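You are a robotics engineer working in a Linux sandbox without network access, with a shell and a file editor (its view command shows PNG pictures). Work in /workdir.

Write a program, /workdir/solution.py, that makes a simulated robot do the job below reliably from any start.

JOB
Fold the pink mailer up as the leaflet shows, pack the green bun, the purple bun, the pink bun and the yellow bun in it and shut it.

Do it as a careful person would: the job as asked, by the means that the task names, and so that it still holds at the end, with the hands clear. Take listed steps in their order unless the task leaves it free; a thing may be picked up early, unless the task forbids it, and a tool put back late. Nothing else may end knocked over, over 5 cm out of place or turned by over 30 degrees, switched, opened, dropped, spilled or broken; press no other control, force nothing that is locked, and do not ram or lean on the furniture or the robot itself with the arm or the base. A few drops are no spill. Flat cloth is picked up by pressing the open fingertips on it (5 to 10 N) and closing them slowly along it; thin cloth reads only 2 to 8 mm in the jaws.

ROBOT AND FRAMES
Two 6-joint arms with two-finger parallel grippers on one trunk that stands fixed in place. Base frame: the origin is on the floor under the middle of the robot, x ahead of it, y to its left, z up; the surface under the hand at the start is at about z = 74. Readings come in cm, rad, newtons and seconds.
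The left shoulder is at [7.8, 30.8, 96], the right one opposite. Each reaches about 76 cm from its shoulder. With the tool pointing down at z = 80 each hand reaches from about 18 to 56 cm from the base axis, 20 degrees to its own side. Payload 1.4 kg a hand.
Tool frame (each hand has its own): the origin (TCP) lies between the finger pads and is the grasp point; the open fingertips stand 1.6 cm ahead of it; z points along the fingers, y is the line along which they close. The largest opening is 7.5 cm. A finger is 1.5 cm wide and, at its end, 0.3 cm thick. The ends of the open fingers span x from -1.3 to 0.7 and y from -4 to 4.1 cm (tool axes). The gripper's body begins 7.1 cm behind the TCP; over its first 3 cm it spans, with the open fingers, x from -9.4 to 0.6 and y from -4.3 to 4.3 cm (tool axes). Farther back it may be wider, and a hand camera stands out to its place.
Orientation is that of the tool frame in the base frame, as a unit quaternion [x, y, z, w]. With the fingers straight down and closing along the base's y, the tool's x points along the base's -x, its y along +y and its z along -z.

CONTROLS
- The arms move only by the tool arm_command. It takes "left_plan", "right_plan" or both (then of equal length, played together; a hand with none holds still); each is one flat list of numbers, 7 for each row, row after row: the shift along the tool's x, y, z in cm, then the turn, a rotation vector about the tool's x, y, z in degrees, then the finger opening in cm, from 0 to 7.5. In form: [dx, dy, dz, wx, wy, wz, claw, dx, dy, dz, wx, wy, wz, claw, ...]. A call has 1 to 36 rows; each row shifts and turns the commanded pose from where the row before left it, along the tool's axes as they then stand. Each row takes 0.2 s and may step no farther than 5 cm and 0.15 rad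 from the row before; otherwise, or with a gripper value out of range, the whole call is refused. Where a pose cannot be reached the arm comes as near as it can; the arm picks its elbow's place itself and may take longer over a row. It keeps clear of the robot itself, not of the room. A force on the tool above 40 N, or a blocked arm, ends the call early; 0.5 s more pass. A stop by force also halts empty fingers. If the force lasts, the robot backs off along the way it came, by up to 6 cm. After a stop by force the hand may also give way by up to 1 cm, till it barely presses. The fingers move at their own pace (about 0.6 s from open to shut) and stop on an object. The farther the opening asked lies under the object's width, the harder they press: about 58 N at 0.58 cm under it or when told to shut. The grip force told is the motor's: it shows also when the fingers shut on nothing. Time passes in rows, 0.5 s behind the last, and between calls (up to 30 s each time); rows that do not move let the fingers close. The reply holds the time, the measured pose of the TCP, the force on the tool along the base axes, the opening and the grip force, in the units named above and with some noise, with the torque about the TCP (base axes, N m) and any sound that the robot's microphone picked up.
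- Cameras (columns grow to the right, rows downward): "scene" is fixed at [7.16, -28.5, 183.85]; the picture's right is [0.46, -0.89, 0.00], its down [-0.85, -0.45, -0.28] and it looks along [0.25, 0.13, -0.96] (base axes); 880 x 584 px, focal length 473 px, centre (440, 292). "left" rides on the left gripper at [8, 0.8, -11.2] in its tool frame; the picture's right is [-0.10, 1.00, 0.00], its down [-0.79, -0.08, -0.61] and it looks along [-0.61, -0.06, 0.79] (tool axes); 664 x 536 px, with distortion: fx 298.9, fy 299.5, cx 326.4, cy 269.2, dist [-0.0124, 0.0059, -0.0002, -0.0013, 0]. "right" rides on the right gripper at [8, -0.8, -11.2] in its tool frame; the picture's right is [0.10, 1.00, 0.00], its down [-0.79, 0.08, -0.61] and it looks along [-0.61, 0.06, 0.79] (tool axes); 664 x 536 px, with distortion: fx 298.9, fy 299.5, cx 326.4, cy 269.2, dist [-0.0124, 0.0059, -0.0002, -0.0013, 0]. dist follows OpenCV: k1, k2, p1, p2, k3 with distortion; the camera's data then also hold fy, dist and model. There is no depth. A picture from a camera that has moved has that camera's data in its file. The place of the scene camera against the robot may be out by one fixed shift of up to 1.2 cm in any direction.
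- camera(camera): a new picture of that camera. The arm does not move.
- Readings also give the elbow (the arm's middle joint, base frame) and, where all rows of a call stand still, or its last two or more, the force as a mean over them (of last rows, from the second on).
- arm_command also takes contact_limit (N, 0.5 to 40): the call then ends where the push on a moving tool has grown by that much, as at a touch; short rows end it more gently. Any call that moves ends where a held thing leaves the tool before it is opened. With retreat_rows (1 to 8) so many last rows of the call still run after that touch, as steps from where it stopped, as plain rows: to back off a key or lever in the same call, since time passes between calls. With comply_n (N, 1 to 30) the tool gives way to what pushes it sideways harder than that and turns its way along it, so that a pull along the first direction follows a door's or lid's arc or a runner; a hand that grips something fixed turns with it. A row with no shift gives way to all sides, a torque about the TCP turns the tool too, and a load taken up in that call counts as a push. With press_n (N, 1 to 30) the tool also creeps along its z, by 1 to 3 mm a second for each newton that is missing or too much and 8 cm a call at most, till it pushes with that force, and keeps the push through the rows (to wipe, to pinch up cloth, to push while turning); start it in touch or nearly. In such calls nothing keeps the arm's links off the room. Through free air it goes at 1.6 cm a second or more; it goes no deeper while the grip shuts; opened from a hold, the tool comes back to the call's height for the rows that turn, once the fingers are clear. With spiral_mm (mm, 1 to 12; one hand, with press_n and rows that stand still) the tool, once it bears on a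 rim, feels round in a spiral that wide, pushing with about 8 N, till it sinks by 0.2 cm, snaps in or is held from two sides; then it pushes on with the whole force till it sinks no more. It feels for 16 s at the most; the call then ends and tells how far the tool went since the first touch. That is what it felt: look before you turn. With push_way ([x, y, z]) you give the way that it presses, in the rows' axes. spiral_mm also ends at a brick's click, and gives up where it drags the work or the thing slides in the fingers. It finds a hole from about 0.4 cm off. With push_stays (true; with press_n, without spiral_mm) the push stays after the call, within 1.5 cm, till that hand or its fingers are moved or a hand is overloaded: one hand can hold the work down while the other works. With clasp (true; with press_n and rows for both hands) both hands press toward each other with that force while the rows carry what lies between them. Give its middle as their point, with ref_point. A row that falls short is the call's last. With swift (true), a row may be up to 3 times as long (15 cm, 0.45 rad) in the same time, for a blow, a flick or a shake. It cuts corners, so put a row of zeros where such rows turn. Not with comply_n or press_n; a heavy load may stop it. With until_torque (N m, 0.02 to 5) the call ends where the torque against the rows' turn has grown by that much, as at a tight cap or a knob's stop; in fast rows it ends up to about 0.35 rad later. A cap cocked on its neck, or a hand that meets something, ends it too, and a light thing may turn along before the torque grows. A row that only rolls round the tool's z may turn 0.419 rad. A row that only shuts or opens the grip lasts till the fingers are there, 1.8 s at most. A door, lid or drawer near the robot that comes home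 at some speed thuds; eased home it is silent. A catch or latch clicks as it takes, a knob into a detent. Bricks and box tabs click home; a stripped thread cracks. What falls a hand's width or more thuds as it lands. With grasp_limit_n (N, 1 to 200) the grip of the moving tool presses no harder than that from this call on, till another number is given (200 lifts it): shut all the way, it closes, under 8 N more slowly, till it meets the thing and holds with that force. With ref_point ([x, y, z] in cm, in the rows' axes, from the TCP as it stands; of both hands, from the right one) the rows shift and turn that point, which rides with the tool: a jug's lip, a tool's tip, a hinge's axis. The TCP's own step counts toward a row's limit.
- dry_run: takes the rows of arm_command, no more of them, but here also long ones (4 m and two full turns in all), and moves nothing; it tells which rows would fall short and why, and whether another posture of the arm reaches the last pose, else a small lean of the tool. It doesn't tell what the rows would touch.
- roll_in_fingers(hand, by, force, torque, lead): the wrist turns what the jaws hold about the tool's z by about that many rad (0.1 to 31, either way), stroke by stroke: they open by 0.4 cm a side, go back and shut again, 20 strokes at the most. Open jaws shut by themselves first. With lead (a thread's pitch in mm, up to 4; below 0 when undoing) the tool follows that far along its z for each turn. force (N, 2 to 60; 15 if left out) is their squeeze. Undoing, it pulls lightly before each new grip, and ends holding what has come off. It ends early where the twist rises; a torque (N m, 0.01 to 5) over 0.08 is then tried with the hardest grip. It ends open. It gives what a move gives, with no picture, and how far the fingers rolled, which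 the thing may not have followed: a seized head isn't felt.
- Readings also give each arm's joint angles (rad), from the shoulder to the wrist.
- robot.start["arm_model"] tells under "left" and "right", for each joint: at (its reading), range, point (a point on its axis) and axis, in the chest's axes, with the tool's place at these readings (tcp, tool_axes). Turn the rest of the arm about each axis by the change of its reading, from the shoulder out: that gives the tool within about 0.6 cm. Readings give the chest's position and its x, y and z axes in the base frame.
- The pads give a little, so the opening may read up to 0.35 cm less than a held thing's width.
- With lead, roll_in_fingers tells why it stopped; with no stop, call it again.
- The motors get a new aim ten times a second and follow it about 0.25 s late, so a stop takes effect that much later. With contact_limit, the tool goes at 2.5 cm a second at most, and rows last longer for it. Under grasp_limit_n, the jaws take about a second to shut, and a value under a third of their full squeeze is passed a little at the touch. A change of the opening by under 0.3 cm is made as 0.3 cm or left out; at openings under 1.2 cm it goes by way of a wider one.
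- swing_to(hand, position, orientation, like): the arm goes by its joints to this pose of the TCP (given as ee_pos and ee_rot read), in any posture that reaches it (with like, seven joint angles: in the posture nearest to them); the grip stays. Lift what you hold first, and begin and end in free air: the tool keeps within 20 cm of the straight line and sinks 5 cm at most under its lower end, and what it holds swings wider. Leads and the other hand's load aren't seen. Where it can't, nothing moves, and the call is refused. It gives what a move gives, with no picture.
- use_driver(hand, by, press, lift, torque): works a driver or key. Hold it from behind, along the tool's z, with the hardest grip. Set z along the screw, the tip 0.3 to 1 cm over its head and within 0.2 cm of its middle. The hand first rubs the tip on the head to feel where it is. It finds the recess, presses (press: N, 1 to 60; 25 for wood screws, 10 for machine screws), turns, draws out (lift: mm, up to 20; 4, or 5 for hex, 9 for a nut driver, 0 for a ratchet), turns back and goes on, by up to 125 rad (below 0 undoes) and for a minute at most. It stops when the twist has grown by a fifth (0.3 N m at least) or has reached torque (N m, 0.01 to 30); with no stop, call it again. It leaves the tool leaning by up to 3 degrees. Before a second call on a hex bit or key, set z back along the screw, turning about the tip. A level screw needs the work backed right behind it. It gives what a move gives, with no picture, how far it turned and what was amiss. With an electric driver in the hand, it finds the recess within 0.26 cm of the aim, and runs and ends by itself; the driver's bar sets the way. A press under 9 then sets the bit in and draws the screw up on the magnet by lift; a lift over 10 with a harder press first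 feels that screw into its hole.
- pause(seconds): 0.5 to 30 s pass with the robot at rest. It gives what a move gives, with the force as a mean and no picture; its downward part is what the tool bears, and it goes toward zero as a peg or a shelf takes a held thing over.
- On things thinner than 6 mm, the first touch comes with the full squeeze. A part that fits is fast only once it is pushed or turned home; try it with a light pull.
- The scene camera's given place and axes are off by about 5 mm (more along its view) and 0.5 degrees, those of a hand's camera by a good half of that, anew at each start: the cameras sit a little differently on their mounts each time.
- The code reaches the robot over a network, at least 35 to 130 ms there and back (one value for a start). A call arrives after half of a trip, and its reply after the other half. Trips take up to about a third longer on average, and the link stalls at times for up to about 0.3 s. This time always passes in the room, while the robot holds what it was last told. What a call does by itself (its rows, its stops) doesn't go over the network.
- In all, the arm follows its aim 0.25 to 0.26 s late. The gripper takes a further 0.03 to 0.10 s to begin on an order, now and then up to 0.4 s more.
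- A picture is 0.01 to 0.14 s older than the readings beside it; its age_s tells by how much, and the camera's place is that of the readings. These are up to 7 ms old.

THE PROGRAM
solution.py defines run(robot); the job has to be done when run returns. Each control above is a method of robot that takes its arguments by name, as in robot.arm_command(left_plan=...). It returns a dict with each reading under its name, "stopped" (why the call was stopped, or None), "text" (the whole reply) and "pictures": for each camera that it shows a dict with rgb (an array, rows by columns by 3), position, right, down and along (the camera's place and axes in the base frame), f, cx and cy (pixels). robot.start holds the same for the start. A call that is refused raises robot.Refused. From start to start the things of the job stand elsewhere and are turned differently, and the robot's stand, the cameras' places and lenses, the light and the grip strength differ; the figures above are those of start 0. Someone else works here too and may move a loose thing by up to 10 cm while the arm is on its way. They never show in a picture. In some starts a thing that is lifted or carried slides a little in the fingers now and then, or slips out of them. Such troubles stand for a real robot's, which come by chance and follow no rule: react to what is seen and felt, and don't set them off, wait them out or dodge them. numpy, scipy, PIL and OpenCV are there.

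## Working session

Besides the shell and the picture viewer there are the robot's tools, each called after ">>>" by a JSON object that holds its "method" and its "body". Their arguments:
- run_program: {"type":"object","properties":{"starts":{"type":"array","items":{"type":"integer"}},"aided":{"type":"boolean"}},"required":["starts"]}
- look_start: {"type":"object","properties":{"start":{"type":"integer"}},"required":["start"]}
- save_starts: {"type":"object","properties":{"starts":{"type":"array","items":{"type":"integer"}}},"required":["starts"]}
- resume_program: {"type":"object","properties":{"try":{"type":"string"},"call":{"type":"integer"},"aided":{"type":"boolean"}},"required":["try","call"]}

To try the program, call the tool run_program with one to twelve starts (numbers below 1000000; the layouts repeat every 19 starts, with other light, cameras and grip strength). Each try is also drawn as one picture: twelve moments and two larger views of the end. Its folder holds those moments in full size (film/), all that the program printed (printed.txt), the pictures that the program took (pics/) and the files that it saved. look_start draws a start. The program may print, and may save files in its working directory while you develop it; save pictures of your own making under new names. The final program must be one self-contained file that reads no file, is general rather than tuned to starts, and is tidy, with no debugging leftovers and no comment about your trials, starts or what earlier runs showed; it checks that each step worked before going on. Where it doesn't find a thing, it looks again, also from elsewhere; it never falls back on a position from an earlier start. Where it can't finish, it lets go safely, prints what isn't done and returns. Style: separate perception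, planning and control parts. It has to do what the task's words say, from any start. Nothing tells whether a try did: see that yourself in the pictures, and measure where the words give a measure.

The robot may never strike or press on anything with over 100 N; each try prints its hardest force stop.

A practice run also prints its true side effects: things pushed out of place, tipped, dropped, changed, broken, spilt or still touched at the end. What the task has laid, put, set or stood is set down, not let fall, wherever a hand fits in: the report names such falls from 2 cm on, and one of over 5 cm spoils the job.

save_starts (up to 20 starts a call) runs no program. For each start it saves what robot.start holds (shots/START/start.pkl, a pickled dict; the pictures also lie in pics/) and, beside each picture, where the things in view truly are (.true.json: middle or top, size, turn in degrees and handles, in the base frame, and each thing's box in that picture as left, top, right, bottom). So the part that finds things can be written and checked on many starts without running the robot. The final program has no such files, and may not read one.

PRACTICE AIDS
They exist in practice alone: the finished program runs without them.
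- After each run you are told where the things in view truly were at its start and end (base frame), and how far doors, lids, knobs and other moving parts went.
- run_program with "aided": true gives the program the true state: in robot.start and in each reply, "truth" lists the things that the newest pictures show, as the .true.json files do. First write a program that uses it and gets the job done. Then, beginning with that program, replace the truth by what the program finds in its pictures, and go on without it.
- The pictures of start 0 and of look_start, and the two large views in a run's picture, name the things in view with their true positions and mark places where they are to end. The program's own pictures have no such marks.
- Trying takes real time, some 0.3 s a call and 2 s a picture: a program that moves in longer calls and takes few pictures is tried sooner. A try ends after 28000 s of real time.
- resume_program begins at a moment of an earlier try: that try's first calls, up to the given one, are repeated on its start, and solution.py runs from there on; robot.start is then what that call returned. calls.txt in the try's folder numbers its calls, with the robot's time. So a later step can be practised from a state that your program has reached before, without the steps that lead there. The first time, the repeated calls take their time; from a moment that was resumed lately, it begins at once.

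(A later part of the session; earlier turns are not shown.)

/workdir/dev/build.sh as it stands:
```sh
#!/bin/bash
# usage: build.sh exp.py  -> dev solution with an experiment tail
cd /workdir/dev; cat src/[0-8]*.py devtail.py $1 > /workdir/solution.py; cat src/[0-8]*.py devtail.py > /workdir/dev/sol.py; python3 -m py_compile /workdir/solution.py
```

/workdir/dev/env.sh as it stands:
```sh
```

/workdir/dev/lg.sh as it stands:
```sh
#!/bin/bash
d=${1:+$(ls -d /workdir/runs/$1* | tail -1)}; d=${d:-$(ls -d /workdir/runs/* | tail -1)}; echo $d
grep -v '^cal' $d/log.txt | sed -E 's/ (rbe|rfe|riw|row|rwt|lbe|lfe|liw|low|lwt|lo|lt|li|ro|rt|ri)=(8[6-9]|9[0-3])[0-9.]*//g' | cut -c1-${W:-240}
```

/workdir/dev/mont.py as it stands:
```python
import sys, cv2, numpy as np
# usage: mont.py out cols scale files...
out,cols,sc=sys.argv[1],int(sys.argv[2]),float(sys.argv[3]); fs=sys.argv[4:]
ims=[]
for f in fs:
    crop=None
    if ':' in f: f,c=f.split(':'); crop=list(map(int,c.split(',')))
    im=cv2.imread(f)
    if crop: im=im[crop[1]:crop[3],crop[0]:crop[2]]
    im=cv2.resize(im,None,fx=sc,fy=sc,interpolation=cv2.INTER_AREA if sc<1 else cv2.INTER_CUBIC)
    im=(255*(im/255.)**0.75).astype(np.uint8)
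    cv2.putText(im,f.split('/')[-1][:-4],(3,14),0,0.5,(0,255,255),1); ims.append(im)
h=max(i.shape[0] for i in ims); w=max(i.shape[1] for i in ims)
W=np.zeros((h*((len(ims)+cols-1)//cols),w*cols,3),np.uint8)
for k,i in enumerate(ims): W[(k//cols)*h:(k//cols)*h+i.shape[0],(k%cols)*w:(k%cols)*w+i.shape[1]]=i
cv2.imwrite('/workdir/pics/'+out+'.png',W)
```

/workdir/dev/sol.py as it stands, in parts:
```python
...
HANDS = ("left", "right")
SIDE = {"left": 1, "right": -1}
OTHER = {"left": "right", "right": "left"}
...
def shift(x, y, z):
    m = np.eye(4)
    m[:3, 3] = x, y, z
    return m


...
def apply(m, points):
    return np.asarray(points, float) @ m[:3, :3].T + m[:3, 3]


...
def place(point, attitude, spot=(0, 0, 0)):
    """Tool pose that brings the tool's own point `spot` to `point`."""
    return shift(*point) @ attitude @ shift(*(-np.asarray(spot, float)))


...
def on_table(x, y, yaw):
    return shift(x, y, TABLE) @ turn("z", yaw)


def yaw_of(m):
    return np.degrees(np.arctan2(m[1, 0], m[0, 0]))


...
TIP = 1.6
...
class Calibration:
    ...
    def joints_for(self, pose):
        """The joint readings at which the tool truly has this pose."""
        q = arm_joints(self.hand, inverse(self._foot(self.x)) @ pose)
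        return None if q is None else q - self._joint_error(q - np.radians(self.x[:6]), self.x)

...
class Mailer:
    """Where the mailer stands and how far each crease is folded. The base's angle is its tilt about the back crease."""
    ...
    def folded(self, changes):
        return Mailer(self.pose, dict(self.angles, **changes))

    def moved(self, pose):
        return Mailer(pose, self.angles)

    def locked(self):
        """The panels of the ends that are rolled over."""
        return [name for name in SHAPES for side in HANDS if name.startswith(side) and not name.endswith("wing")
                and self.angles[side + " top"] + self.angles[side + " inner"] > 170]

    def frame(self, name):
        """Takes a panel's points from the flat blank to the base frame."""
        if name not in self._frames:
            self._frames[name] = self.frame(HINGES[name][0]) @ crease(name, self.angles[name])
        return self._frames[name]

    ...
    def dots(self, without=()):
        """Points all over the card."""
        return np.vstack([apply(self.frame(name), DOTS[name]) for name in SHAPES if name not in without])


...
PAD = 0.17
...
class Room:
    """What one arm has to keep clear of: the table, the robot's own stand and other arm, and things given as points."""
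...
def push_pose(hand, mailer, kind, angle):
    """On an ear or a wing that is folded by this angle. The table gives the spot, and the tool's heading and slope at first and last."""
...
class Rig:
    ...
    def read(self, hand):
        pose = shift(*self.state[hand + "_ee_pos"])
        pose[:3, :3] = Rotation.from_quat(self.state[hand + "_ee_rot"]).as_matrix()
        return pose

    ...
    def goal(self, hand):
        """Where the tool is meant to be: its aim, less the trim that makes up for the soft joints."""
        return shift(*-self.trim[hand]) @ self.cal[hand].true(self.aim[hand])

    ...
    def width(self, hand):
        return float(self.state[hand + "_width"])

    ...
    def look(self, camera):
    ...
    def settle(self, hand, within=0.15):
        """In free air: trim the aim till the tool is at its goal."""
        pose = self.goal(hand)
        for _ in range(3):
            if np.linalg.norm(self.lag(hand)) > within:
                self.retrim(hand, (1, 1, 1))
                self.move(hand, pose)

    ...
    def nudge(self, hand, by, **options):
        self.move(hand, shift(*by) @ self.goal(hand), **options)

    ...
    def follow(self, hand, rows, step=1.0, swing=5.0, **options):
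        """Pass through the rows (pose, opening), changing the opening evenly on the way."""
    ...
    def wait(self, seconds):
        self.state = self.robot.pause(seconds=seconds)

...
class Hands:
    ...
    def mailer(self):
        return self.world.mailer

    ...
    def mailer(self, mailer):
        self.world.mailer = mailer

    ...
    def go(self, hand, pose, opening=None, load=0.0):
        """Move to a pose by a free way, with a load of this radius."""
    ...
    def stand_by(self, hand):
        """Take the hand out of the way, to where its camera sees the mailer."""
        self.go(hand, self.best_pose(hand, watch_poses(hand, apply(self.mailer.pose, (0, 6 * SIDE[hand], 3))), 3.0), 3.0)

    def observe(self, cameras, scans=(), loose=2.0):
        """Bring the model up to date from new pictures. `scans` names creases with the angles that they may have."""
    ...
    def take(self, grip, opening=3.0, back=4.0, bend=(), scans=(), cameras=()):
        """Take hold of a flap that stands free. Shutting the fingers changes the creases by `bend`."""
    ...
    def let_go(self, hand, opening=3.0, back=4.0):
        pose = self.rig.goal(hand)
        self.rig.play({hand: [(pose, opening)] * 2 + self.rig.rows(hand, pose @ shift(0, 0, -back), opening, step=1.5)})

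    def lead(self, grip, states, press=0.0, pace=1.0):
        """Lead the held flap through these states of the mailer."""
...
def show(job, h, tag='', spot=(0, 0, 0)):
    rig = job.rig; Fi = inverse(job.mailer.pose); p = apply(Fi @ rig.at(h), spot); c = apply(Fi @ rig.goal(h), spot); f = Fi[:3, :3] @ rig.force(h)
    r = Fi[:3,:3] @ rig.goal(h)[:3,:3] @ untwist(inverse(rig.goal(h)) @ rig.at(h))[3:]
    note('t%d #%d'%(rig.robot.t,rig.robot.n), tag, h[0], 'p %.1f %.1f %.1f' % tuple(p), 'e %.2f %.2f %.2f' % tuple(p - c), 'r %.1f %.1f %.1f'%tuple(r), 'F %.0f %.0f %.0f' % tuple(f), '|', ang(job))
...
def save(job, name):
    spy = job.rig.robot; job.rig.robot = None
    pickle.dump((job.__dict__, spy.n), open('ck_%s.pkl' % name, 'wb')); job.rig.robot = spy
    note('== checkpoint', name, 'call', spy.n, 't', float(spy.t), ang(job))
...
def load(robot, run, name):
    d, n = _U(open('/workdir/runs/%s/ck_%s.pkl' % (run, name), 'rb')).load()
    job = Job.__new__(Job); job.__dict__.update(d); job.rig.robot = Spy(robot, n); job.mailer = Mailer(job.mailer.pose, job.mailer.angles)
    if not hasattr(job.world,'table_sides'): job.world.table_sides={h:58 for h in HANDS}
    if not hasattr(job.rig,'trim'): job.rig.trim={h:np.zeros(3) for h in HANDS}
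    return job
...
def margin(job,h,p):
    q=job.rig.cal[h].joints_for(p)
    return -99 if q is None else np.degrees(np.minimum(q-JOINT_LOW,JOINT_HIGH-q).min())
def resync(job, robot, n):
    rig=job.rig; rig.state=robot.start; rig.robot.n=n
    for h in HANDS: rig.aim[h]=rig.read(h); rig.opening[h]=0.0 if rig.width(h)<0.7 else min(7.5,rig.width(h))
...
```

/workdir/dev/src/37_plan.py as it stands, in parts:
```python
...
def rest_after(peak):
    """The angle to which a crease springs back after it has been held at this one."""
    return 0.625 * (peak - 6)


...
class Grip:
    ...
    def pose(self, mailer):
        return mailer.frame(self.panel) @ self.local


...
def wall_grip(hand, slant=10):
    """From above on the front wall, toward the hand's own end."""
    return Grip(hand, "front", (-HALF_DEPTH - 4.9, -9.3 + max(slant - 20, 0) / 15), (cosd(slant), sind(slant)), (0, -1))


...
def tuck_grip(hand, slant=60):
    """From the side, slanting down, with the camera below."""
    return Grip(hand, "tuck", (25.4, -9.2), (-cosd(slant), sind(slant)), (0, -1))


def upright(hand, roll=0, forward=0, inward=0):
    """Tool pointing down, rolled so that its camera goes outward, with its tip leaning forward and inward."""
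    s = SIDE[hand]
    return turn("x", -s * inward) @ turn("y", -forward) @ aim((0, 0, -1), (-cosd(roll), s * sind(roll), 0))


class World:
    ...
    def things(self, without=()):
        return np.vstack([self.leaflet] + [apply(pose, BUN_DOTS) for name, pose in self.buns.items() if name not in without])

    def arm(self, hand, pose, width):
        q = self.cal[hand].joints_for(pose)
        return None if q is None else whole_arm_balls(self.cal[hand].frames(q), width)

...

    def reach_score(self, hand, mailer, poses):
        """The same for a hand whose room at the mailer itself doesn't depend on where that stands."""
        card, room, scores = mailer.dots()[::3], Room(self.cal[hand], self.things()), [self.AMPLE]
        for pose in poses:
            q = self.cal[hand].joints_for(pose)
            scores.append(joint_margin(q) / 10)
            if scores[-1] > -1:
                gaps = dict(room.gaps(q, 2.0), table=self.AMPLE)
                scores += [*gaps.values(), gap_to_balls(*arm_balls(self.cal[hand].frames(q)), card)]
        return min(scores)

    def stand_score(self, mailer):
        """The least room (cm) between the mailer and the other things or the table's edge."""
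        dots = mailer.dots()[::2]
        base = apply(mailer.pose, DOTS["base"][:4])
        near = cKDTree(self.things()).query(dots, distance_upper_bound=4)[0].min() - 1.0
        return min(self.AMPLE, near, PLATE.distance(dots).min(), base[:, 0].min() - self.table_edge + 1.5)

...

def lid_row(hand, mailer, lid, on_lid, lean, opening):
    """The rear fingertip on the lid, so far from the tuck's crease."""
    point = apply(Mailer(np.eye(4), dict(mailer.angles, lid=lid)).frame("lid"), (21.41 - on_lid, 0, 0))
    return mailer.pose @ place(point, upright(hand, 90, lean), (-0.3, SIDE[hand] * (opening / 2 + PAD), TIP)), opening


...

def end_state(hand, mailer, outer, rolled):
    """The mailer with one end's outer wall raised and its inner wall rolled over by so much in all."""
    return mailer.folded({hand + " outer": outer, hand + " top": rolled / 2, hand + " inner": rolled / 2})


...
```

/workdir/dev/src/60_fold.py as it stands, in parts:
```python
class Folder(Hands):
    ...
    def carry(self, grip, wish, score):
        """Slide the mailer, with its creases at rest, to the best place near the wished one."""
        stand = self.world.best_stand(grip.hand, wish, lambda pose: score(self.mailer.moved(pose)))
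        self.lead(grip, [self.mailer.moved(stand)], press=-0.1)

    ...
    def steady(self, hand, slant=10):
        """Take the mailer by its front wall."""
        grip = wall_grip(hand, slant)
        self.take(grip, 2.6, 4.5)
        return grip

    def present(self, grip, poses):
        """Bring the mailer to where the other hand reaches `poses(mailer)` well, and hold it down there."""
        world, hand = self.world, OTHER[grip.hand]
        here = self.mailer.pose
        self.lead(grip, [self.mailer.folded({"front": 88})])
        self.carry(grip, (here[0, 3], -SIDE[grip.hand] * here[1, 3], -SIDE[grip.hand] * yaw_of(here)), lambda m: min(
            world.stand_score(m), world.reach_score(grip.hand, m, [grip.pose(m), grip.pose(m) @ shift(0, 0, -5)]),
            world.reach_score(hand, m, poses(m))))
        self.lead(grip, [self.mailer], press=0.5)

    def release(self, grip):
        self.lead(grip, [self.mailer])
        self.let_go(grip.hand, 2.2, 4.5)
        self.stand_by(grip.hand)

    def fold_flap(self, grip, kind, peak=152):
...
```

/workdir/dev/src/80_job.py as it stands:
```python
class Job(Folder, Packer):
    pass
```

```bash
cd /workdir/dev; . env.sh; python3 - <<'EOF'
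import re
p='src/37_plan.py'; s=open(p).read()
a=s.index('def lid_row'); b=s.index('def end_state')
s=s[:a]+'''def ridge_point(mailer, lid, tuck, beyond):
    """A point on the outer face of the tuck, `beyond` its crease, or on the lid for a distance below 0."""
    state = Mailer(np.eye(4), dict(mailer.angles, lid=lid, tuck=tuck))
    return apply(state.frame("tuck" if beyond > 0 else "lid"), (21.41 + beyond, 0, 0))


def ridge_row(hand, mailer, lid, tuck, beyond, lean, opening):
    """The fingers astride the tuck's crease: the front tip is on that point of the tuck, or the rear one on the lid."""
    tip = (-0.3, -np.sign(beyond) * SIDE[hand] * (opening / 2 + PAD), TIP)
    return mailer.pose @ place(ridge_point(mailer, lid, tuck, beyond), upright(hand, 90, lean), tip), opening


def wedge_row(hand, mailer, lid, tuck):
    """The same with both tips on the card, so that the opening sets the tuck's angle."""
    span = ridge_point(mailer, lid, tuck, -ON_LID) - ridge_point(mailer, lid, tuck, ON_TUCK)
    return ridge_row(hand, mailer, lid, tuck, -ON_LID, np.degrees(np.arctan2(span[2], span[0])), np.linalg.norm(span) - 2 * PAD)


ON_LID, ON_TUCK = 3.1, 3.7


'''+s[b:]
s=s.replace('''    def reach_score(self, hand, mailer, poses):
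        """The same for a hand whose room at the mailer itself doesn't depend on where that stands."""
        card, room, scores = mailer.dots()[::3], Room(self.cal[hand], self.things()), [self.AMPLE]''','''    def reach_score(self, hand, mailer, poses, other_arm=None):
        """The same for a hand whose room at the mailer itself doesn't depend on where that stands."""
        card, room, scores = mailer.dots()[::3], Room(self.cal[hand], self.things(), other_arm), [self.AMPLE]''')
open(p,'w').write(s)
p='src/60_fold.py'; s=open(p).read()
s=s.replace('''    def present(self, grip, poses):
        """Bring the mailer to where the other hand reaches `poses(mailer)` well, and hold it down there."""
        world, hand = self.world, OTHER[grip.hand]
        here = self.mailer.pose
        self.lead(grip, [self.mailer.folded({"front": 88})])
        self.carry(grip, (here[0, 3], -SIDE[grip.hand] * here[1, 3], -SIDE[grip.hand] * yaw_of(here)), lambda m: min(
            world.stand_score(m), world.reach_score(grip.hand, m, [grip.pose(m), grip.pose(m) @ shift(0, 0, -5)]),
            world.reach_score(hand, m, poses(m))))
        self.lead(grip, [self.mailer], press=0.5)
''','''    def present(self, grip, poses, wish=None, folds=()):
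        """Bring the mailer to where the other hand reaches `poses(mailer)` well, and hold it down there."""
        world, here = self.world, self.mailer.pose

        def score(m):
            held = grip.pose(m)
            return min(world.stand_score(m), world.reach_score(grip.hand, m.folded(dict(folds)), [held, held @ shift(0, 0, -5)]),
                       world.reach_score(OTHER[grip.hand], m, poses(m), world.arm(grip.hand, held, 0.0)))

        self.lead(grip, [self.mailer.folded({"front": 88})])
        self.carry(grip, wish or (here[0, 3], -SIDE[grip.hand] * here[1, 3], -SIDE[grip.hand] * yaw_of(here)), score)
        self.lead(grip, [self.mailer], press=0.3)
''')
open(p,'w').write(s)
EOF
cat > src/75_shut.py <<'EOF'
class Shutter(Folder):
    """Folds the lid's flaps and shuts it."""

    def fold_tuck(self, grip):
        """With the tray held, take the tuck by its end and crease it."""
        tuck, peak = tuck_grip(OTHER[grip.hand]), 90

        def poses(m):
            return [tuck.pose(m) @ shift(0, 0, -4), tuck.pose(m.folded({"tuck": peak}))]

        self.present(grip, poses, (38, -6, -12), {"tuck": peak})
        self.take(tuck)
        self.lead(tuck, [self.mailer.folded({"tuck": peak})])
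        self.rig.wait(6)
        self.lead(tuck, [self.mailer.folded({"tuck": rest_after(peak - 6)})])
        self.let_go(tuck.hand)
        self.stand_by(tuck.hand)


EOF
sed -i 's/class Job(Folder, Packer)/class Job(Shutter, Packer)/' src/80_job.py
cat > x1.py <<'EOF'
@guarded
def run(robot):
    job=load(robot,'045_start10','tray'); rig=job.rig; w=job.world; w.buns={}
    job.mailer=job.mailer.folded({n:90 for n in job.mailer.locked()})
    job.observe([*HANDS,'scene'])
    g=job.steady('left',45); job.fold_flap(g,'wing',160); job.stand_by('right')
    job.present(g,lambda m:[wall_grip('right',45).pose(m)@shift(0,0,-4.5)],(36,0,0)); job.release(g)
    g=job.steady('right',45); job.fold_flap(g,'wing',160)
    job.fold_tuck(g); h='left'
    job.present(g,lambda m:[ridge_row(h,m,0,35,3.8,12,6.5)[0]@shift(0,0,-2),wedge_row(h,m,32,86)[0],wedge_row(h,m,64,122)[0]],(32,10,14))
    job.release(g); job.observe([*HANDS,'scene'])
    save(job,'ready')
    m=job.mailer
    def step(tag,rows):
        rig.follow(h,rows,step=0.7); rig.look(OTHER[h]); show(job,h,tag+' w %.1f f %.1f j %.0f'%(rig.width(h),rig.state[h+'_grasp_force'],margin(job,h,rig.goal(h))))
    first=ridge_row(h,m,0,35,3.8,12,6.5)
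    job.go(h,shift(0,0,1.5)@first[0],6.5); job.observe([*HANDS]); m=job.mailer; rig.settle(h)
    for l,t,b in ((0,42,10),(5,52,6),(14,63,0),(24,75,-4)): step('%d %d'%(l,t),[ridge_row(h,m,l,t,3.8,b,6.5)])
    for l,t in ((30,86),(32,98),(32,110),(32,122),(40,122),(50,122),(58,122),(64,120)): step('%d %d'%(l,t),[wedge_row(h,m,l,t)])
    step('open',[ridge_row(h,m,67,0,-3.1,8,6.5)])
    for a in (75,85,90,93): step('lid %d'%a,[ridge_row(h,m,a,0,-3.1,0,7.0)])
    rig.wait(8); rig.nudge(h,(0,0,6),holding=False); job.mailer=m.folded({'lid':90,'tuck':90}); rig.look(OTHER[h]); show(job,h,'off'); rig.wait(20); rig.look(OTHER[h]); show(job,h,'end')
EOF
./build.sh x1.py
```

```text
(no output)
```

>>> {"method": "resume_program", "body": {"try": "045_start10", "call": 267, "aided": true}}

```text
start 10: the program ran to its end; ended at 653 s after 112 calls; force stops 0; side effects: none; picture: runs/058_start10/film.png
truly, at the start (base frame, cm): pink mailer middle [41.0, 1.7, 74.1], turned -106.0 degrees; green bun middle [75.7, 27.8, 76.0], turned 62.0 degrees; pink mailer inside top [41.4, 1.6, 74.3], turned -106.0 degrees; purple bun middle [49.6, 37.4, 76.0], turned -148.0 degrees; pink bun middle [64.3, -37.5, 76.0], turned -14.0 degrees; yellow bun middle [57.8, -24.8, 76.0], turned -115.0 degrees; pink mailer right front ear middle [29.1, -10.2, 74.1], turned to -0.0 degrees (shut 90.0, open 0.0); pink mailer right outer wall middle [36.6, -13.7, 74.1], turned to -0.0 degrees (shut 90.0, open 0.0); pink mailer right wall top middle [35.6, -17.0, 74.1], turned to -0.0 degrees (shut 90.0, open 0.0); pink mailer right inner wall middle [34.7, -20.3, 74.1], turned to -0.0 degrees (shut 90.0, open 0.0); pink mailer front wall middle [33.1, 4.0, 74.1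], turned to 0.0 degrees (shut 90.0, open 0.0); pink mailer left front ear middle [37.3, 18.1, 74.1], turned to -0.0 degrees (shut 90.0, open 0.0); pink mailer right back ear middle [44.8, -14.7, 74.1], turned to 0.0 degrees (shut 90.0, open 0.0); pink mailer left outer wall middle [45.5, 17.1, 74.1], turned to -0.0 degrees (shut 90.0, open 0.0); pink mailer back wall middle [49.0, -0.6, 74.1], turned to -0.0 degrees (shut 90.0, open 0.0); pink mailer left wall top middle [46.4, 20.4, 74.1], turned to -0.0 degrees (shut 90.0, open 0.0)
truly, at the end (base frame, cm): pink mailer middle [32.4, 8.9, 74.2], turned -74.0 degrees; green bun middle [75.7, 27.8, 76.0], turned 62.0 degrees; purple bun middle [49.6, 37.4, 76.0], turned -148.0 degrees; pink bun middle [64.3, -37.5, 76.0], turned -14.0 degrees; yellow bun middle [57.8, -24.8, 76.0], turned -115.0 degrees; pink mailer tuck flap middle [27.1, 7.4, 85.1], turned to 63.7 degrees (shut 90.0, open 0.0); pink mailer lid middle [33.4, 9.2, 83.4], turned to 52.3 degrees (shut 90.0, open 0.0); pink mailer front wall middle [27.5, 7.5, 77.3], turned to 91.1 degrees (shut 90.0, open 0.0); pink mailer back wall middle [37.3, 10.3, 77.3], turned to 91.2 degrees (shut 90.0, open 0.0); pink mailer right lid wing middle [35.2, -2.5, 81.6], turned to 88.2 degrees (shut 90.0, open 0.0); pink mailer left wall top middle [29.0, 20.9, 80.4], turned to 94.9 degrees (shut 90.0, open 0.0); pink mailer right wall top middle [35.8, -3.2, 80.4], turned to 91.4 degrees (shut 90.0, open 0.0); pink mailer left lid wing middle [29.7, 22.7, 83.5], turned to -4.1 degrees (shut 90.0, open 0.0); pink mailer left inner wall middle [29.1, 20.6, 77.3], turned to 84.5 degrees (shut 90.0, open 0.0); pink mailer right inner wall middle [35.7, -2.8, 77.4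], turned to 87.9 degrees (shut 90.0, open 0.0); pink mailer right front ear middle [33.1, -3.9, 77.1], turned to 89.5 degrees (shut 90.0, open 0.0)
truly, parts that move: pink mailer right front ear turns from 90 (shut) to 0 (open) degrees: -0 at the start, -0 to 89.5 on the way, 89.5 at the end; pink mailer right outer wall turns from 90 (shut) to 0 (open) degrees: -0 at the start, -0 to 89.6 on the way, 89.6 at the end; pink mailer right wall top turns from 90 (shut) to 0 (open) degrees: -0 at the start, -0 to 91.4 on the way, 91.4 at the end; pink mailer right inner wall turns from 90 (shut) to 0 (open) degrees: -0 at the start, -0 to 89.6 on the way, 87.9 at the end; pink mailer front wall turns from 90 (shut) to 0 (open) degrees: 0 at the start, 0 to 91.2 on the way, 91.1 at the end; pink mailer left front ear turns from 90 (shut) to 0 (open) degrees: -0 at the start, -0 to 89.5 on the way, 89.4 at the end; pink mailer right back ear turns from 90 (shut) to 0 (open) degrees: 0 at the start, 0 to 89.5 on the way, 89.5 at the end; pink mailer left outer wall turns from 90 (shut) to 0 (open) degrees: -0 at the start, -0 to 89.6 on the way, 89.6 at the end
```

```bash
W=200 /workdir/dev/lg.sh
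```

```text
/workdir/runs/058_start10
t473 #270 see lrs 38.11 0.06 -0.1 moved [ 0.03 -0.04 -0.09] share 0.60/662 f=91 b=89 | (39.7 -0.1 0) rlw=1.3
t477 #272 see l 38.97 -0.25 4.2 moved [ 0.87 -0.31  4.29] share 0.46/109 f=91 b=89 t=5 | (39.7 -0.1 0) bw=89.3 fw=89.2
t481 #274 pinch 0.24 l p -5.0 7.5 5.0 e 0.05 -0.14 -0.01 r -0.8 0.1 -0.6 F -1 0 0 | (40.5 0.2 4) bw=89.4 fw=90.3
t482 #275 led w 0.24 l p -5.3 7.4 5.0 e 0.02 -0.22 -0.04 r -0.9 0.5 -0.5 F 1 0 3 | (40.5 0.2 4 tilt2) bw=89.4 fw=90.3
stand [38.97  0.25 -4.22] [34.97  0.25 -1.22] 1.50
t483 #276 led w 0.24 l p -5.3 7.6 5.1 e -0.02 -0.03 -0.06 r -0.8 0.6 0.1 F 1 -0 0 | (36.5 0.5 2 tilt2) bw=89.4 fw=90.2
t484 #277 led w 0.24 l p -5.4 7.5 5.0 e -0.05 -0.10 0.22 r -1.0 0.5 0.2 F -1 3 8 | (36.6 0.4 2 tilt2) bw=89.4 fw=90.2
t487 #279 see r 34.91 0.60 1.8 moved [-0.04  0.85  0.59] share 0.54/98 f=88 b=89 lw=-7 | (36.6 0.3 2 tilt2) bw=89.4 fw=90.1 rlw=1.1
t492 #280 ear pushed r p 1.4 -9.6 12.5 e -0.70 -0.70 -0.15 r -0.5 1.6 0.8 F -1 -1 1 | (36.6 0.3 2 tilt1) fw=88.7 rlw=139.4
t494 #284 ear insisted r p 2.2 -8.9 12.6 e -0.52 -0.49 -0.07 r -0.4 1.4 0.4 F -1 -0 0 | (36.7 0.3 2) fw=88.1 l=-1.6 rlw=147.0
t504 #287 see r 35.21 0.37 2.3 moved [ 0.29 -0.23  0.46] share 0.60/196 f=88 b=89 rw=87 | (36.7 0.3 2 tilt1) bw=89.4 fw=88.6 l=-1.5 rlw=86.0
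best pose right 0 1.50
t508 #289 led w 0.24 l p -5.3 7.3 5.0 e 0.03 -0.31 0.01 r -1.1 0.4 -0.1 F 1 -0 0 | (36.6 0.6 2 tilt1) bw=89.4 fw=88.7 l=-1.5
stand [36  0  0] [36.  0.  0.] 1.50
t509 #290 led w 0.24 l p -5.3 7.6 5.2 e 0.02 -0.02 0.02 r -0.9 0.5 0.1 F 1 -0 0 | (37.5 0.6 0 tilt1) bw=89.4 fw=88.7 l=-1.5
t510 #291 led w 0.24 l p -5.3 7.5 5.0 e 0.03 -0.17 0.22 r -1.3 0.4 -0.0 F -2 2 8 | (37.5 0.4 0 tilt1) bw=89.4 fw=88.7 l=-1.5
t511 #292 led w 0.24 l p -5.3 7.5 5.0 e 0.04 -0.16 -0.03 r -1.4 0.3 0.0 F 1 -2 0 | (37.5 0.4 0 tilt1) bw=89.4 fw=88.7 l=-1.5
best pose left 0 1.50
t518 #296 see r 36.72 0.77 -3.1 moved [ 0.72  0.77 -3.13] share 0.44/136 f=88 b=89 t=5 rw=86 | (37.5 0.4 0) bw=89.4 fw=89.0 l=-1.1 rlw=86.0
t522 #299 pinch 0.24 r p -5.2 -7.7 5.0 e 0.16 -0.06 -0.03 r -0.3 0.3 0.2 F -1 -0 0 | (38.1 0.2 -2 tilt1) bw=89.5 fw=89.2 l=-1.0 rlw=85.9
t523 #300 led w 0.24 r p -5.1 -7.7 5.0 e 0.23 -0.07 -0.02 r -0.3 0.4 0.2 F -1 -1 -0 | (38.1 0.2 -2) bw=89.5 fw=89.2 l=-1.0 rlw=85.9
stand [36.72  0.77 -3.13] [33.72  0.77  5.87] 1.50
t524 #301 led w 0.24 r p -4.8 -7.8 5.1 e 0.50 -0.14 -0.07 r -0.4 0.4 0.0 F 0 0 -1 | (35.5 0.1 6) bw=89.5 fw=89.2 l=-1.0 rlw=85.9
t525 #302 led w 0.24 r p -4.9 -7.7 5.0 e 0.44 -0.02 0.22 r -0.0 0.6 0.2 F -1 -3 8 | (35.5 0.1 6) bw=89.5 fw=89.2 l=-1.0 rlw=85.9
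t528 #304 see l 34.24 0.36 6.4 moved [ 0.47 -0.46  0.51] share 0.61/112 f=88 b=90 rw=88 | (35.5 0.2 6) bw=89.5 fw=89.2 rlw=85.9
t533 #305 ear pushed l p 4.9 11.4 12.5 e 2.50 2.58 -0.26 r 4.8 -3.1 8.7 F 2 16 4 | (36.2 -0.6 2) fw=89.2 llw=66.3
t535 #309 ear insisted l p 4.8 11.2 12.5 e 3.53 3.37 -0.42 r 6.2 -4.1 11.6 F 5 19 3 | (36.2 -0.6 2) fw=89.2 llw=71.0 rlw=87.4
t545 #312 see l 33.64 0.47 7.4 moved [-0.58  0.17  1.03] share 0.66/168 f=90 b=92 lw=40 rw=87 | (35.1 0.2 7 tilt1) bw=91.0 fw=90.2 llw=40.2 l=1.6 rlw=84.0
t546 #313 led w 0.24 r p -5.0 -7.7 5.1 e 0.34 -0.02 0.03 r 0.2 0.6 0.2 F -1 0 0 | (35.2 -0.1 8 tilt1) bw=91.0 fw=90.2 llw=40.2 l=1.5 rlw=84.0
stand [ 38  -6 -12] [ 38. -22. -12.] 1.08
t550 #314 led w 0.24 r p -5.0 -7.6 5.2 e 0.30 0.06 0.08 r -0.4 0.8 -0.1 F -1 1 -1 | (39.5 -22.6 -12 tilt1) bw=90.9 fw=90.1 l=1.5 rlw=84.0
t550 #315 led w 0.24 r p -5.1 -7.5 4.9 e 0.27 0.18 0.21 r 0.3 0.8 -0.0 F -1 -1 8 | (39.5 -22.4 -12 tilt1) bw=90.8 fw=90.1 l=1.5 rlw=84.0
t555 #317 see l 38.06 -22.89 -12.1 moved [ 0.25 -0.86 -0.06] share 0.69/91 f=86 b=92 lw=42 rw=85 | (39.5 -22.4 -12 tilt1) bw=90.8 fw=90.1 llw=40.1 l=1.5 rlw=84.0
t559 #320 pinch 0.20 l p 4.2 9.1 20.3 e 0.04 -0.10 -0.07 r -0.9 0.1 -0.3 F 0 -0 1 | (39.5 -22.4 -12 tilt1) bw=90.7 fw=90.0 llw=40.1 l=1.3 rlw=84.0
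t563 #321 led w 0.27 l p 0.2 9.2 17.1 e -0.12 -0.04 0.90 r -2.7 -0.2 -1.3 F -4 4 7 | (40.0 -22.6 -12 tilt5) bw=90.1 fw=91.2 llw=40.1 l=1.8 rlw=84.0 tf=85.0
t572 #323 led w 0.20 l p 1.5 9.2 19.0 e 0.26 0.02 0.14 r -1.0 -1.3 -0.4 F 0 -0 -0 | (40.1 -22.6 -12 tilt2) bw=90.6 fw=89.5 llw=40.1 l=2.7 rlw=84.0 tf=48.1
best pose left 0 1.50
t578 #326 led w 0.24 r p -5.1 -7.6 5.1 e 0.28 0.06 0.11 r -0.0 0.7 0.1 F -1 1 0 | (39.6 -23.4 -12 tilt1) bw=90.6 fw=89.5 l=1.3 rlw=84.0 tf=48.0
stand [32 10 14] [32. 10. 14.] -6.46
t584 #327 led w 0.24 r p -5.3 -7.9 5.2 e 0.00 -0.29 0.04 r 0.0 0.8 0.3 F -2 -1 -1 | (33.5 8.9 14 tilt1) bw=90.6 fw=89.5 l=1.3 rlw=84.0 tf=48.0
t585 #328 led w 0.24 r p -5.2 -7.8 5.0 e 0.09 -0.13 0.23 r 0.5 0.6 0.6 F -0 -1 4 | (33.6 9.2 14 tilt1) bw=90.6 fw=89.5 l=1.3 rlw=84.0 tf=48.0
t585 #329 led w 0.24 r p -5.2 -7.7 5.0 e 0.11 -0.10 -0.00 r 0.5 0.6 0.6 F -0 -1 -0 | (33.6 9.2 14 tilt1) bw=90.6 fw=89.5 l=1.3 rlw=84.0 tf=48.0
best pose right 14 0.03
t594 #334 see lrs 32.20 9.28 14.8 moved [ 0.02 -0.75  0.76] share 0.61/543 f=94 b=91 t=48 lw=39 rw=83 | (33.6 9.2 15) bw=90.6 fw=89.5 llw=40.1 l=1.0 rlw=82.1 tf=48.0
== checkpoint ready call 334 t 594.00 (33.6 9.2 15) bw=90.6 fw=89.5 llw=40.1 l=1.0 rlw=82.1 tf=48.0
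t596 #337 see lr 32.36 9.40 14.3 moved [ 0.18  0.07 -0.46] share 0.51/374 f=108 b=91 t=49 lw=42 rw=83 | (33.6 9.2 15) bw=90.6 fw=89.5 llw=40.1 l=1.0 rlw=82.1 tf=48.0
t601 #342 0 42 w 6.5 f 0.1 j 14 l p 5.4 0.4 21.6 e 0.07 0.08 0.16 r -0.6 -0.1 0.1 F -1 -0 1 | (33.6 9.2 15) bw=90.6 fw=89.5 llw=40.1 l=1.0 rlw=82.1 tf=48.0
t602 #344 5 52 w 6.5 f 0.1 j 13 l p 4.1 0.2 20.6 e 0.23 -0.06 0.22 r -0.9 -0.4 -0.5 F -0 -1 2 | (33.6 9.2 15) bw=90.7 fw=89.5 llw=40.1 l=4.4 rlw=82.1 tf=52.9
t604 #346 14 63 w 6.5 f 0.1 j 13 l p 2.4 0.2 18.8 e 0.33 -0.06 0.25 r -1.1 -0.6 -0.3 F 1 -1 3 | (33.6 9.2 15) bw=91.2 fw=89.5 llw=40.1 l=11.5 rlw=82.1 tf=66.2
t606 #348 24 75 w 6.5 f 0.1 j 15 l p 0.6 0.2 16.5 e 0.16 -0.06 0.26 r -0.8 -0.1 -0.4 F 1 -0 5 | (33.6 9.2 15) bw=91.2 fw=89.5 llw=39.1 l=22.1 rlw=82.1 tf=78.1
t607 #350 30 86 w 4.9 f 3.7 j 13 l p -0.6 0.3 15.0 e 0.14 0.04 0.53 r -0.1 -0.9 0.0 F -0 -1 10 | (33.6 9.2 15) bw=91.2 fw=89.5 liw=84.2 llw=35.8 lwt=95.1 l=26.1 rlw=83.2 tf=88.0
t609 #352 32 98 w 4.3 f 1.3 j 23 l p -0.6 0.3 14.3 e 0.36 0.00 0.38 r -0.7 -0.7 -0.5 F 2 -1 10 | (33.5 9.2 15) bw=91.2 fw=89.5 liw=84.2 llw=33.5 lwt=95.1 l=26.6 rlw=83.6 tf=106.5
t610 #354 32 110 w 3.8 f 2.0 j 30 l p -0.6 0.3 14.0 e 0.36 0.03 0.40 r -0.4 -0.7 -0.6 F 2 -1 9 | (33.5 9.2 15) bw=91.2 fw=89.5 liw=84.2 llw=32.3 lwt=95.1 l=26.6 rlw=84.0 tf=118.3
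t611 #356 32 122 w 3.1 f 1.9 j 36 l p -0.4 0.4 13.8 e 0.43 0.07 0.39 r 0.1 -0.9 -0.3 F 1 -1 9 | (33.4 9.2 14) bw=91.2 fw=89.5 liw=84.3 llw=31.7 lwt=95.0 l=26.6 rlw=84.3 tf=130.6
t612 #358 40 122 w 3.2 f 3.2 j 45 l p -0.7 0.3 13.3 e 1.05 0.02 0.74 r 0.3 -2.6 -0.5 F 0 -1 10 | (33.4 9.2 14) bw=91.2 fw=89.5 liw=84.3 llw=31.4 lwt=95.0 l=26.6 rlw=84.5 tf=136.5
t613 #360 50 122 w 3.2 f 6.5 j 54 l p -1.1 0.3 12.6 e 1.55 0.05 1.28 r 0.0 -4.9 -0.1 F 3 -2 10 | (33.4 9.2 14) bw=91.3 fw=89.5 liw=83.2 llw=27.6 lwt=96.1 l=30.6 rlw=86.2 tf=142.7
t615 #362 58 122 w 3.2 f 7.3 j 52 l p -1.7 0.4 12.0 e 1.62 0.07 1.81 r 0.5 -6.1 0.5 F 3 2 12 | (33.4 9.2 15) bw=91.3 fw=89.5 liw=83.0 llw=18.9 lwt=96.3 l=36.1 rlw=87.5 tf=146.1
t616 #364 64 120 w 3.2 f 5.6 j 48 l p -2.7 0.4 10.5 e 0.93 0.12 1.18 r 0.5 -3.5 0.1 F -2 0 7 | (33.4 9.2 15) bw=91.2 fw=89.5 liw=84.3 llw=3.5 lwt=95.0 l=49.3 rlw=88.2 tf=138.7
t618 #366 open w 6.5 f 1.1 j 40 l p -4.1 0.4 10.6 e 0.87 0.05 0.40 r -0.3 -2.5 0.1 F 1 1 5 | (33.5 9.2 14) bw=91.2 fw=89.5 liw=84.4 llw=-3.9 lwt=94.9 l=58.9 rlw=88.4 tf=80.5
t619 #368 lid 75 w 7.0 f 0.5 j 36 l p -4.6 0.3 10.0 e 0.72 0.03 0.25 r -0.0 -2.4 -0.3 F 1 1 4 | (33.5 9.2 14) bw=91.2 fw=89.5 liw=84.4 llw=-12.7 lwt=95.0 l=69.6 rlw=88.6 tf=80.3
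t620 #370 lid 85 w 7.0 f 0.7 j 38 l p -4.9 0.3 9.1 e 0.65 0.00 0.46 r 0.1 -1.7 -0.5 F -0 -1 6 | (33.5 9.2 14) bw=91.2 fw=89.6 liw=84.4 llw=-20.3 lwt=94.9 l=79.7 rlw=88.8 tf=75.7
t621 #372 lid 90 w 7.0 f 0.1 j 39 l p -5.0 0.3 8.6 e 0.59 0.02 0.57 r 0.1 -1.6 -0.5 F 1 -1 11 | (33.5 9.2 14) bw=91.2 fw=90.6 liw=84.4 llw=-23.2 lwt=94.9 l=83.9 rlw=88.9 tf=64.8
t622 #374 lid 93 w 7.0 f 0.0 j 40 l p -4.9 0.4 8.4 e 0.67 0.08 0.75 r 0.3 -1.9 -0.5 F -1 -1 15 | (33.5 9.2 14) bw=91.2 fw=91.2 liw=84.4 lwt=94.9 l=85.0 rlw=88.9 tf=61.7
t632 #377 off l p -5.3 0.1 13.6 e 0.22 -0.16 -0.08 r -0.2 -0.0 -0.3 F 0 0 0 | (32.4 8.9 16) bw=91.2 fw=91.1 liw=84.5 llw=-4.1 lwt=94.9 l=52.3 rlw=88.2 tf=63.7
t653 #379 end l p -5.3 0.2 13.7 e 0.23 -0.15 0.07 r -0.4 0.0 -0.4 F 0 -0 -0 | (32.4 8.9 16) bw=91.2 fw=91.1 liw=84.5 llw=-4.1 lwt=94.9 l=52.3 rlw=88.2 tf=63.7
```

```bash
cd /workdir/dev; . env.sh; cat > x1.py <<'EOF'
@guarded
def run(robot):
    job=load(robot,'045_start10','tray'); rig=job.rig; w=job.world; w.buns={}
    resync(job,robot,304)
    job.mailer=job.mailer.folded({n:90 for n in job.mailer.locked()}).folded({'right wing':87}).moved(on_table(34.24,0.36,6.4))
    h='left'; job.observe([h,'scene'])
    for a in (-20,0,20,40,60,80,100,120,140,160):
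        p=push_pose(h,job.mailer,'wing',a); rig.follow(h,[(p,0.0)]); rig.look(h); show(job,h,'%d q %s'%(a,np.degrees(rig.cal[h].joints_for(p)).round()),(0,0,TIP))
EOF
./build.sh x1.py
```

```text
(no output)
```

>>> {"method": "resume_program", "body": {"try": "058_start10", "call": 304, "aided": true}}

```text
start 10: the program ran to its end; ended at 541 s after 22 calls; force stops 0; side effects: bun mailer front is still touched; bun mailer left dust is still touched; bun mailer right dust is still touched; picture: runs/059_start10/film.png
truly, at the start (base frame, cm): pink mailer middle [41.0, 1.7, 74.1], turned -106.0 degrees; green bun middle [75.7, 27.8, 76.0], turned 62.0 degrees; pink mailer inside top [41.4, 1.6, 74.3], turned -106.0 degrees; purple bun middle [49.6, 37.4, 76.0], turned -148.0 degrees; pink bun middle [64.3, -37.5, 76.0], turned -14.0 degrees; yellow bun middle [57.8, -24.8, 76.0], turned -115.0 degrees; pink mailer right front ear middle [29.1, -10.2, 74.1], turned to -0.0 degrees (shut 90.0, open 0.0); pink mailer right outer wall middle [36.6, -13.7, 74.1], turned to -0.0 degrees (shut 90.0, open 0.0); pink mailer right wall top middle [35.6, -17.0, 74.1], turned to -0.0 degrees (shut 90.0, open 0.0); pink mailer right inner wall middle [34.7, -20.3, 74.1], turned to -0.0 degrees (shut 90.0, open 0.0); pink mailer front wall middle [33.1, 4.0, 74.1], turned to 0.0 degrees (shut 90.0, open 0.0); pink mailer left front ear middle [37.3, 18.1, 74.1], turned to -0.0 degrees (shut 90.0, open 0.0); pink mailer right back ear middle [44.8, -14.7, 74.1], turned to 0.0 degrees (shut 90.0, open 0.0); pink mailer left outer wall middle [45.5, 17.1, 74.1], turned to -0.0 degrees (shut 90.0, open 0.0); pink mailer back wall middle [49.0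, -0.6, 74.1], turned to -0.0 degrees (shut 90.0, open 0.0); pink mailer left wall top middle [46.4, 20.4, 74.1], turned to -0.0 degrees (shut 90.0, open 0.0)
truly, at the end (base frame, cm): pink mailer middle [36.1, -0.6, 74.1], turned -88.0 degrees; green bun middle [75.7, 27.8, 76.0], turned 62.0 degrees; purple bun middle [49.6, 37.4, 76.0], turned -148.0 degrees; pink bun middle [64.3, -37.5, 76.0], turned -14.0 degrees; yellow bun middle [57.8, -24.8, 76.0], turned -115.0 degrees; pink mailer left lid wing middle [38.1, 12.1, 85.2], turned to 67.4 degrees (shut 90.0, open 0.0); pink mailer left wall top middle [35.6, 12.0, 80.4], turned to 91.5 degrees (shut 90.0, open 0.0); pink mailer right inner wall middle [36.6, -12.7, 77.4], turned to 89.0 degrees (shut 90.0, open 0.0); pink mailer front wall middle [31.0, -0.8, 77.3], turned to 89.2 degrees (shut 90.0, open 0.0); pink mailer right wall top middle [36.7, -13.1, 80.4], turned to 90.3 degrees (shut 90.0, open 0.0); pink mailer right outer wall middle [36.7, -13.4, 77.3], turned to 89.6 degrees (shut 90.0, open 0.0); pink mailer left inner wall middle [35.7, 11.6, 77.4], turned to 87.9 degrees (shut 90.0, open 0.0); pink mailer left outer wall middle [35.6, 12.3, 77.3], turned to 89.6 degrees (shut 90.0, open 0.0); pink mailer right lid wing middle [38.9, -12.3, 85.2], turned to 87.3 degrees (shut 90.0, open 0.0); pink mailer left front ear middle [32.7, 11.8, 77.2], turned to 89.4 degrees (shut 90.0, open 0.0); pink mailer back wall middle [41.3, -0.4, 77.3], turned to 90.7 degrees (shut 90.0, open 0.0)
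truly, parts that move: pink mailer right front ear turns from 90 (shut) to 0 (open) degrees: -0 at the start, -0 to 89.5 on the way, 89.5 at the end; pink mailer right outer wall turns from 90 (shut) to 0 (open) degrees: -0 at the start, -0 to 89.6 on the way, 89.6 at the end; pink mailer right wall top turns from 90 (shut) to 0 (open) degrees: -0 at the start, -0 to 90.7 on the way, 90.3 at the end; pink mailer right inner wall turns from 90 (shut) to 0 (open) degrees: -0 at the start, -0 to 89 on the way, 89 at the end; pink mailer front wall turns from 90 (shut) to 0 (open) degrees: 0 at the start, 0 to 91.2 on the way, 89.2 at the end; pink mailer left front ear turns from 90 (shut) to 0 (open) degrees: -0 at the start, -0 to 89.4 on the way, 89.4 at the end; pink mailer right back ear turns from 90 (shut) to 0 (open) degrees: 0 at the start, 0 to 89.5 on the way, 89.5 at the end; pink mailer left outer wall turns from 90 (shut) to 0 (open) degrees: -0 at the start, -0 to 89.6 on the way, 89.6 at the end
```

```bash
W=200 /workdir/dev/lg.sh; cd /workdir/dev; . env.sh; P=$(ls -d ../runs/* | tail -1)/pics; F=($(ls $P/*left.png)); python3 mont.py m 4 0.7 ${F[@]: -10:8}
```

```text
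/workdir/runs/059_start10
t528 #306 see ls 34.15 0.31 6.2 moved [-0.1  -0.04 -0.22] share 0.60/192 f=88 b=90 rw=87 | (35.5 0.2 6) bw=89.5 fw=89.2 rlw=85.9
t530 #308 -20 q [ 0. 44. 85. 60. 44. 17.] l p 7.7 14.9 11.9 e 0.16 0.02 0.34 r -0.3 0.0 0.0 F 0 0 -0 | (35.5 0.2 6) bw=89.5 fw=89.2 rlw=85.9
t531 #310 0 q [-0. 41. 90. 58. 44. 16.] l p 6.4 15.4 11.8 e 0.14 -0.14 0.14 r -0.2 0.8 0.4 F 2 0 -0 | (35.5 0.2 6) fw=89.2 rlw=85.9
t532 #312 20 q [ -1.  33. 103.  46.  43.  25.] l p 5.2 15.6 11.8 e 0.46 -0.13 0.11 r 0.1 -0.5 0.3 F 3 -0 -0 | (35.5 0.2 6 tilt1) fw=90.0 llw=5.7 rlw=85.9
t534 #314 40 q [ -1.  26. 116.  33.  43.  36.] l p 4.0 15.2 11.9 e 0.60 -0.07 0.12 r -0.0 -1.4 0.3 F 3 2 1 | (35.4 0.2 7 tilt2) fw=91.1 llw=12.3 rlw=85.8
t535 #316 60 q [ -0.  20. 127.  20.  44.  48.] l p 3.2 14.6 11.9 e 0.98 0.18 0.07 r 0.5 -1.9 0.7 F 3 3 0 | (35.3 0.3 7 tilt2) fw=91.2 llw=23.9 rlw=85.5
t536 #318 80 q [  3.  14. 136.   7.  48.  61.] l p 3.0 13.6 11.8 e 1.53 0.40 0.01 r 1.6 -2.9 2.0 F 4 6 -0 | (35.1 0.3 8 tilt2) fw=91.2 llw=31.3 rlw=84.9
t537 #320 100 q [  7.  11. 144.  -5.  53.  73.] l p 3.3 12.6 11.7 e 2.15 0.97 -0.14 r 3.4 -3.5 3.8 F 6 9 1 | (35.0 0.3 9 tilt2) fw=91.2 llw=33.3 rlw=84.8
t538 #322 120 q [ 12.   9. 148. -15.  61.  85.] l p 4.1 11.9 11.5 e 2.61 1.80 -0.35 r 5.0 -3.4 5.9 F 5 13 2 | (35.3 0.0 7 tilt2) fw=90.9 llw=46.4 rlw=85.2
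t539 #324 140 q [ 16.   9. 150. -22.  69.  95.] l p 5.0 11.4 11.2 e 2.72 2.61 -0.63 r 5.8 -2.8 8.8 F 4 16 5 | (35.7 -0.3 5) fw=89.5 llw=60.4 rlw=85.9
t541 #326 160 q [ 19.  11. 150. -24.  73.  99.] l p 5.9 10.8 11.2 e 2.72 2.84 -0.59 r 5.7 -2.7 9.5 F 4 17 4 | (36.1 -0.6 2) fw=89.2 llw=67.4 rlw=87.3
```

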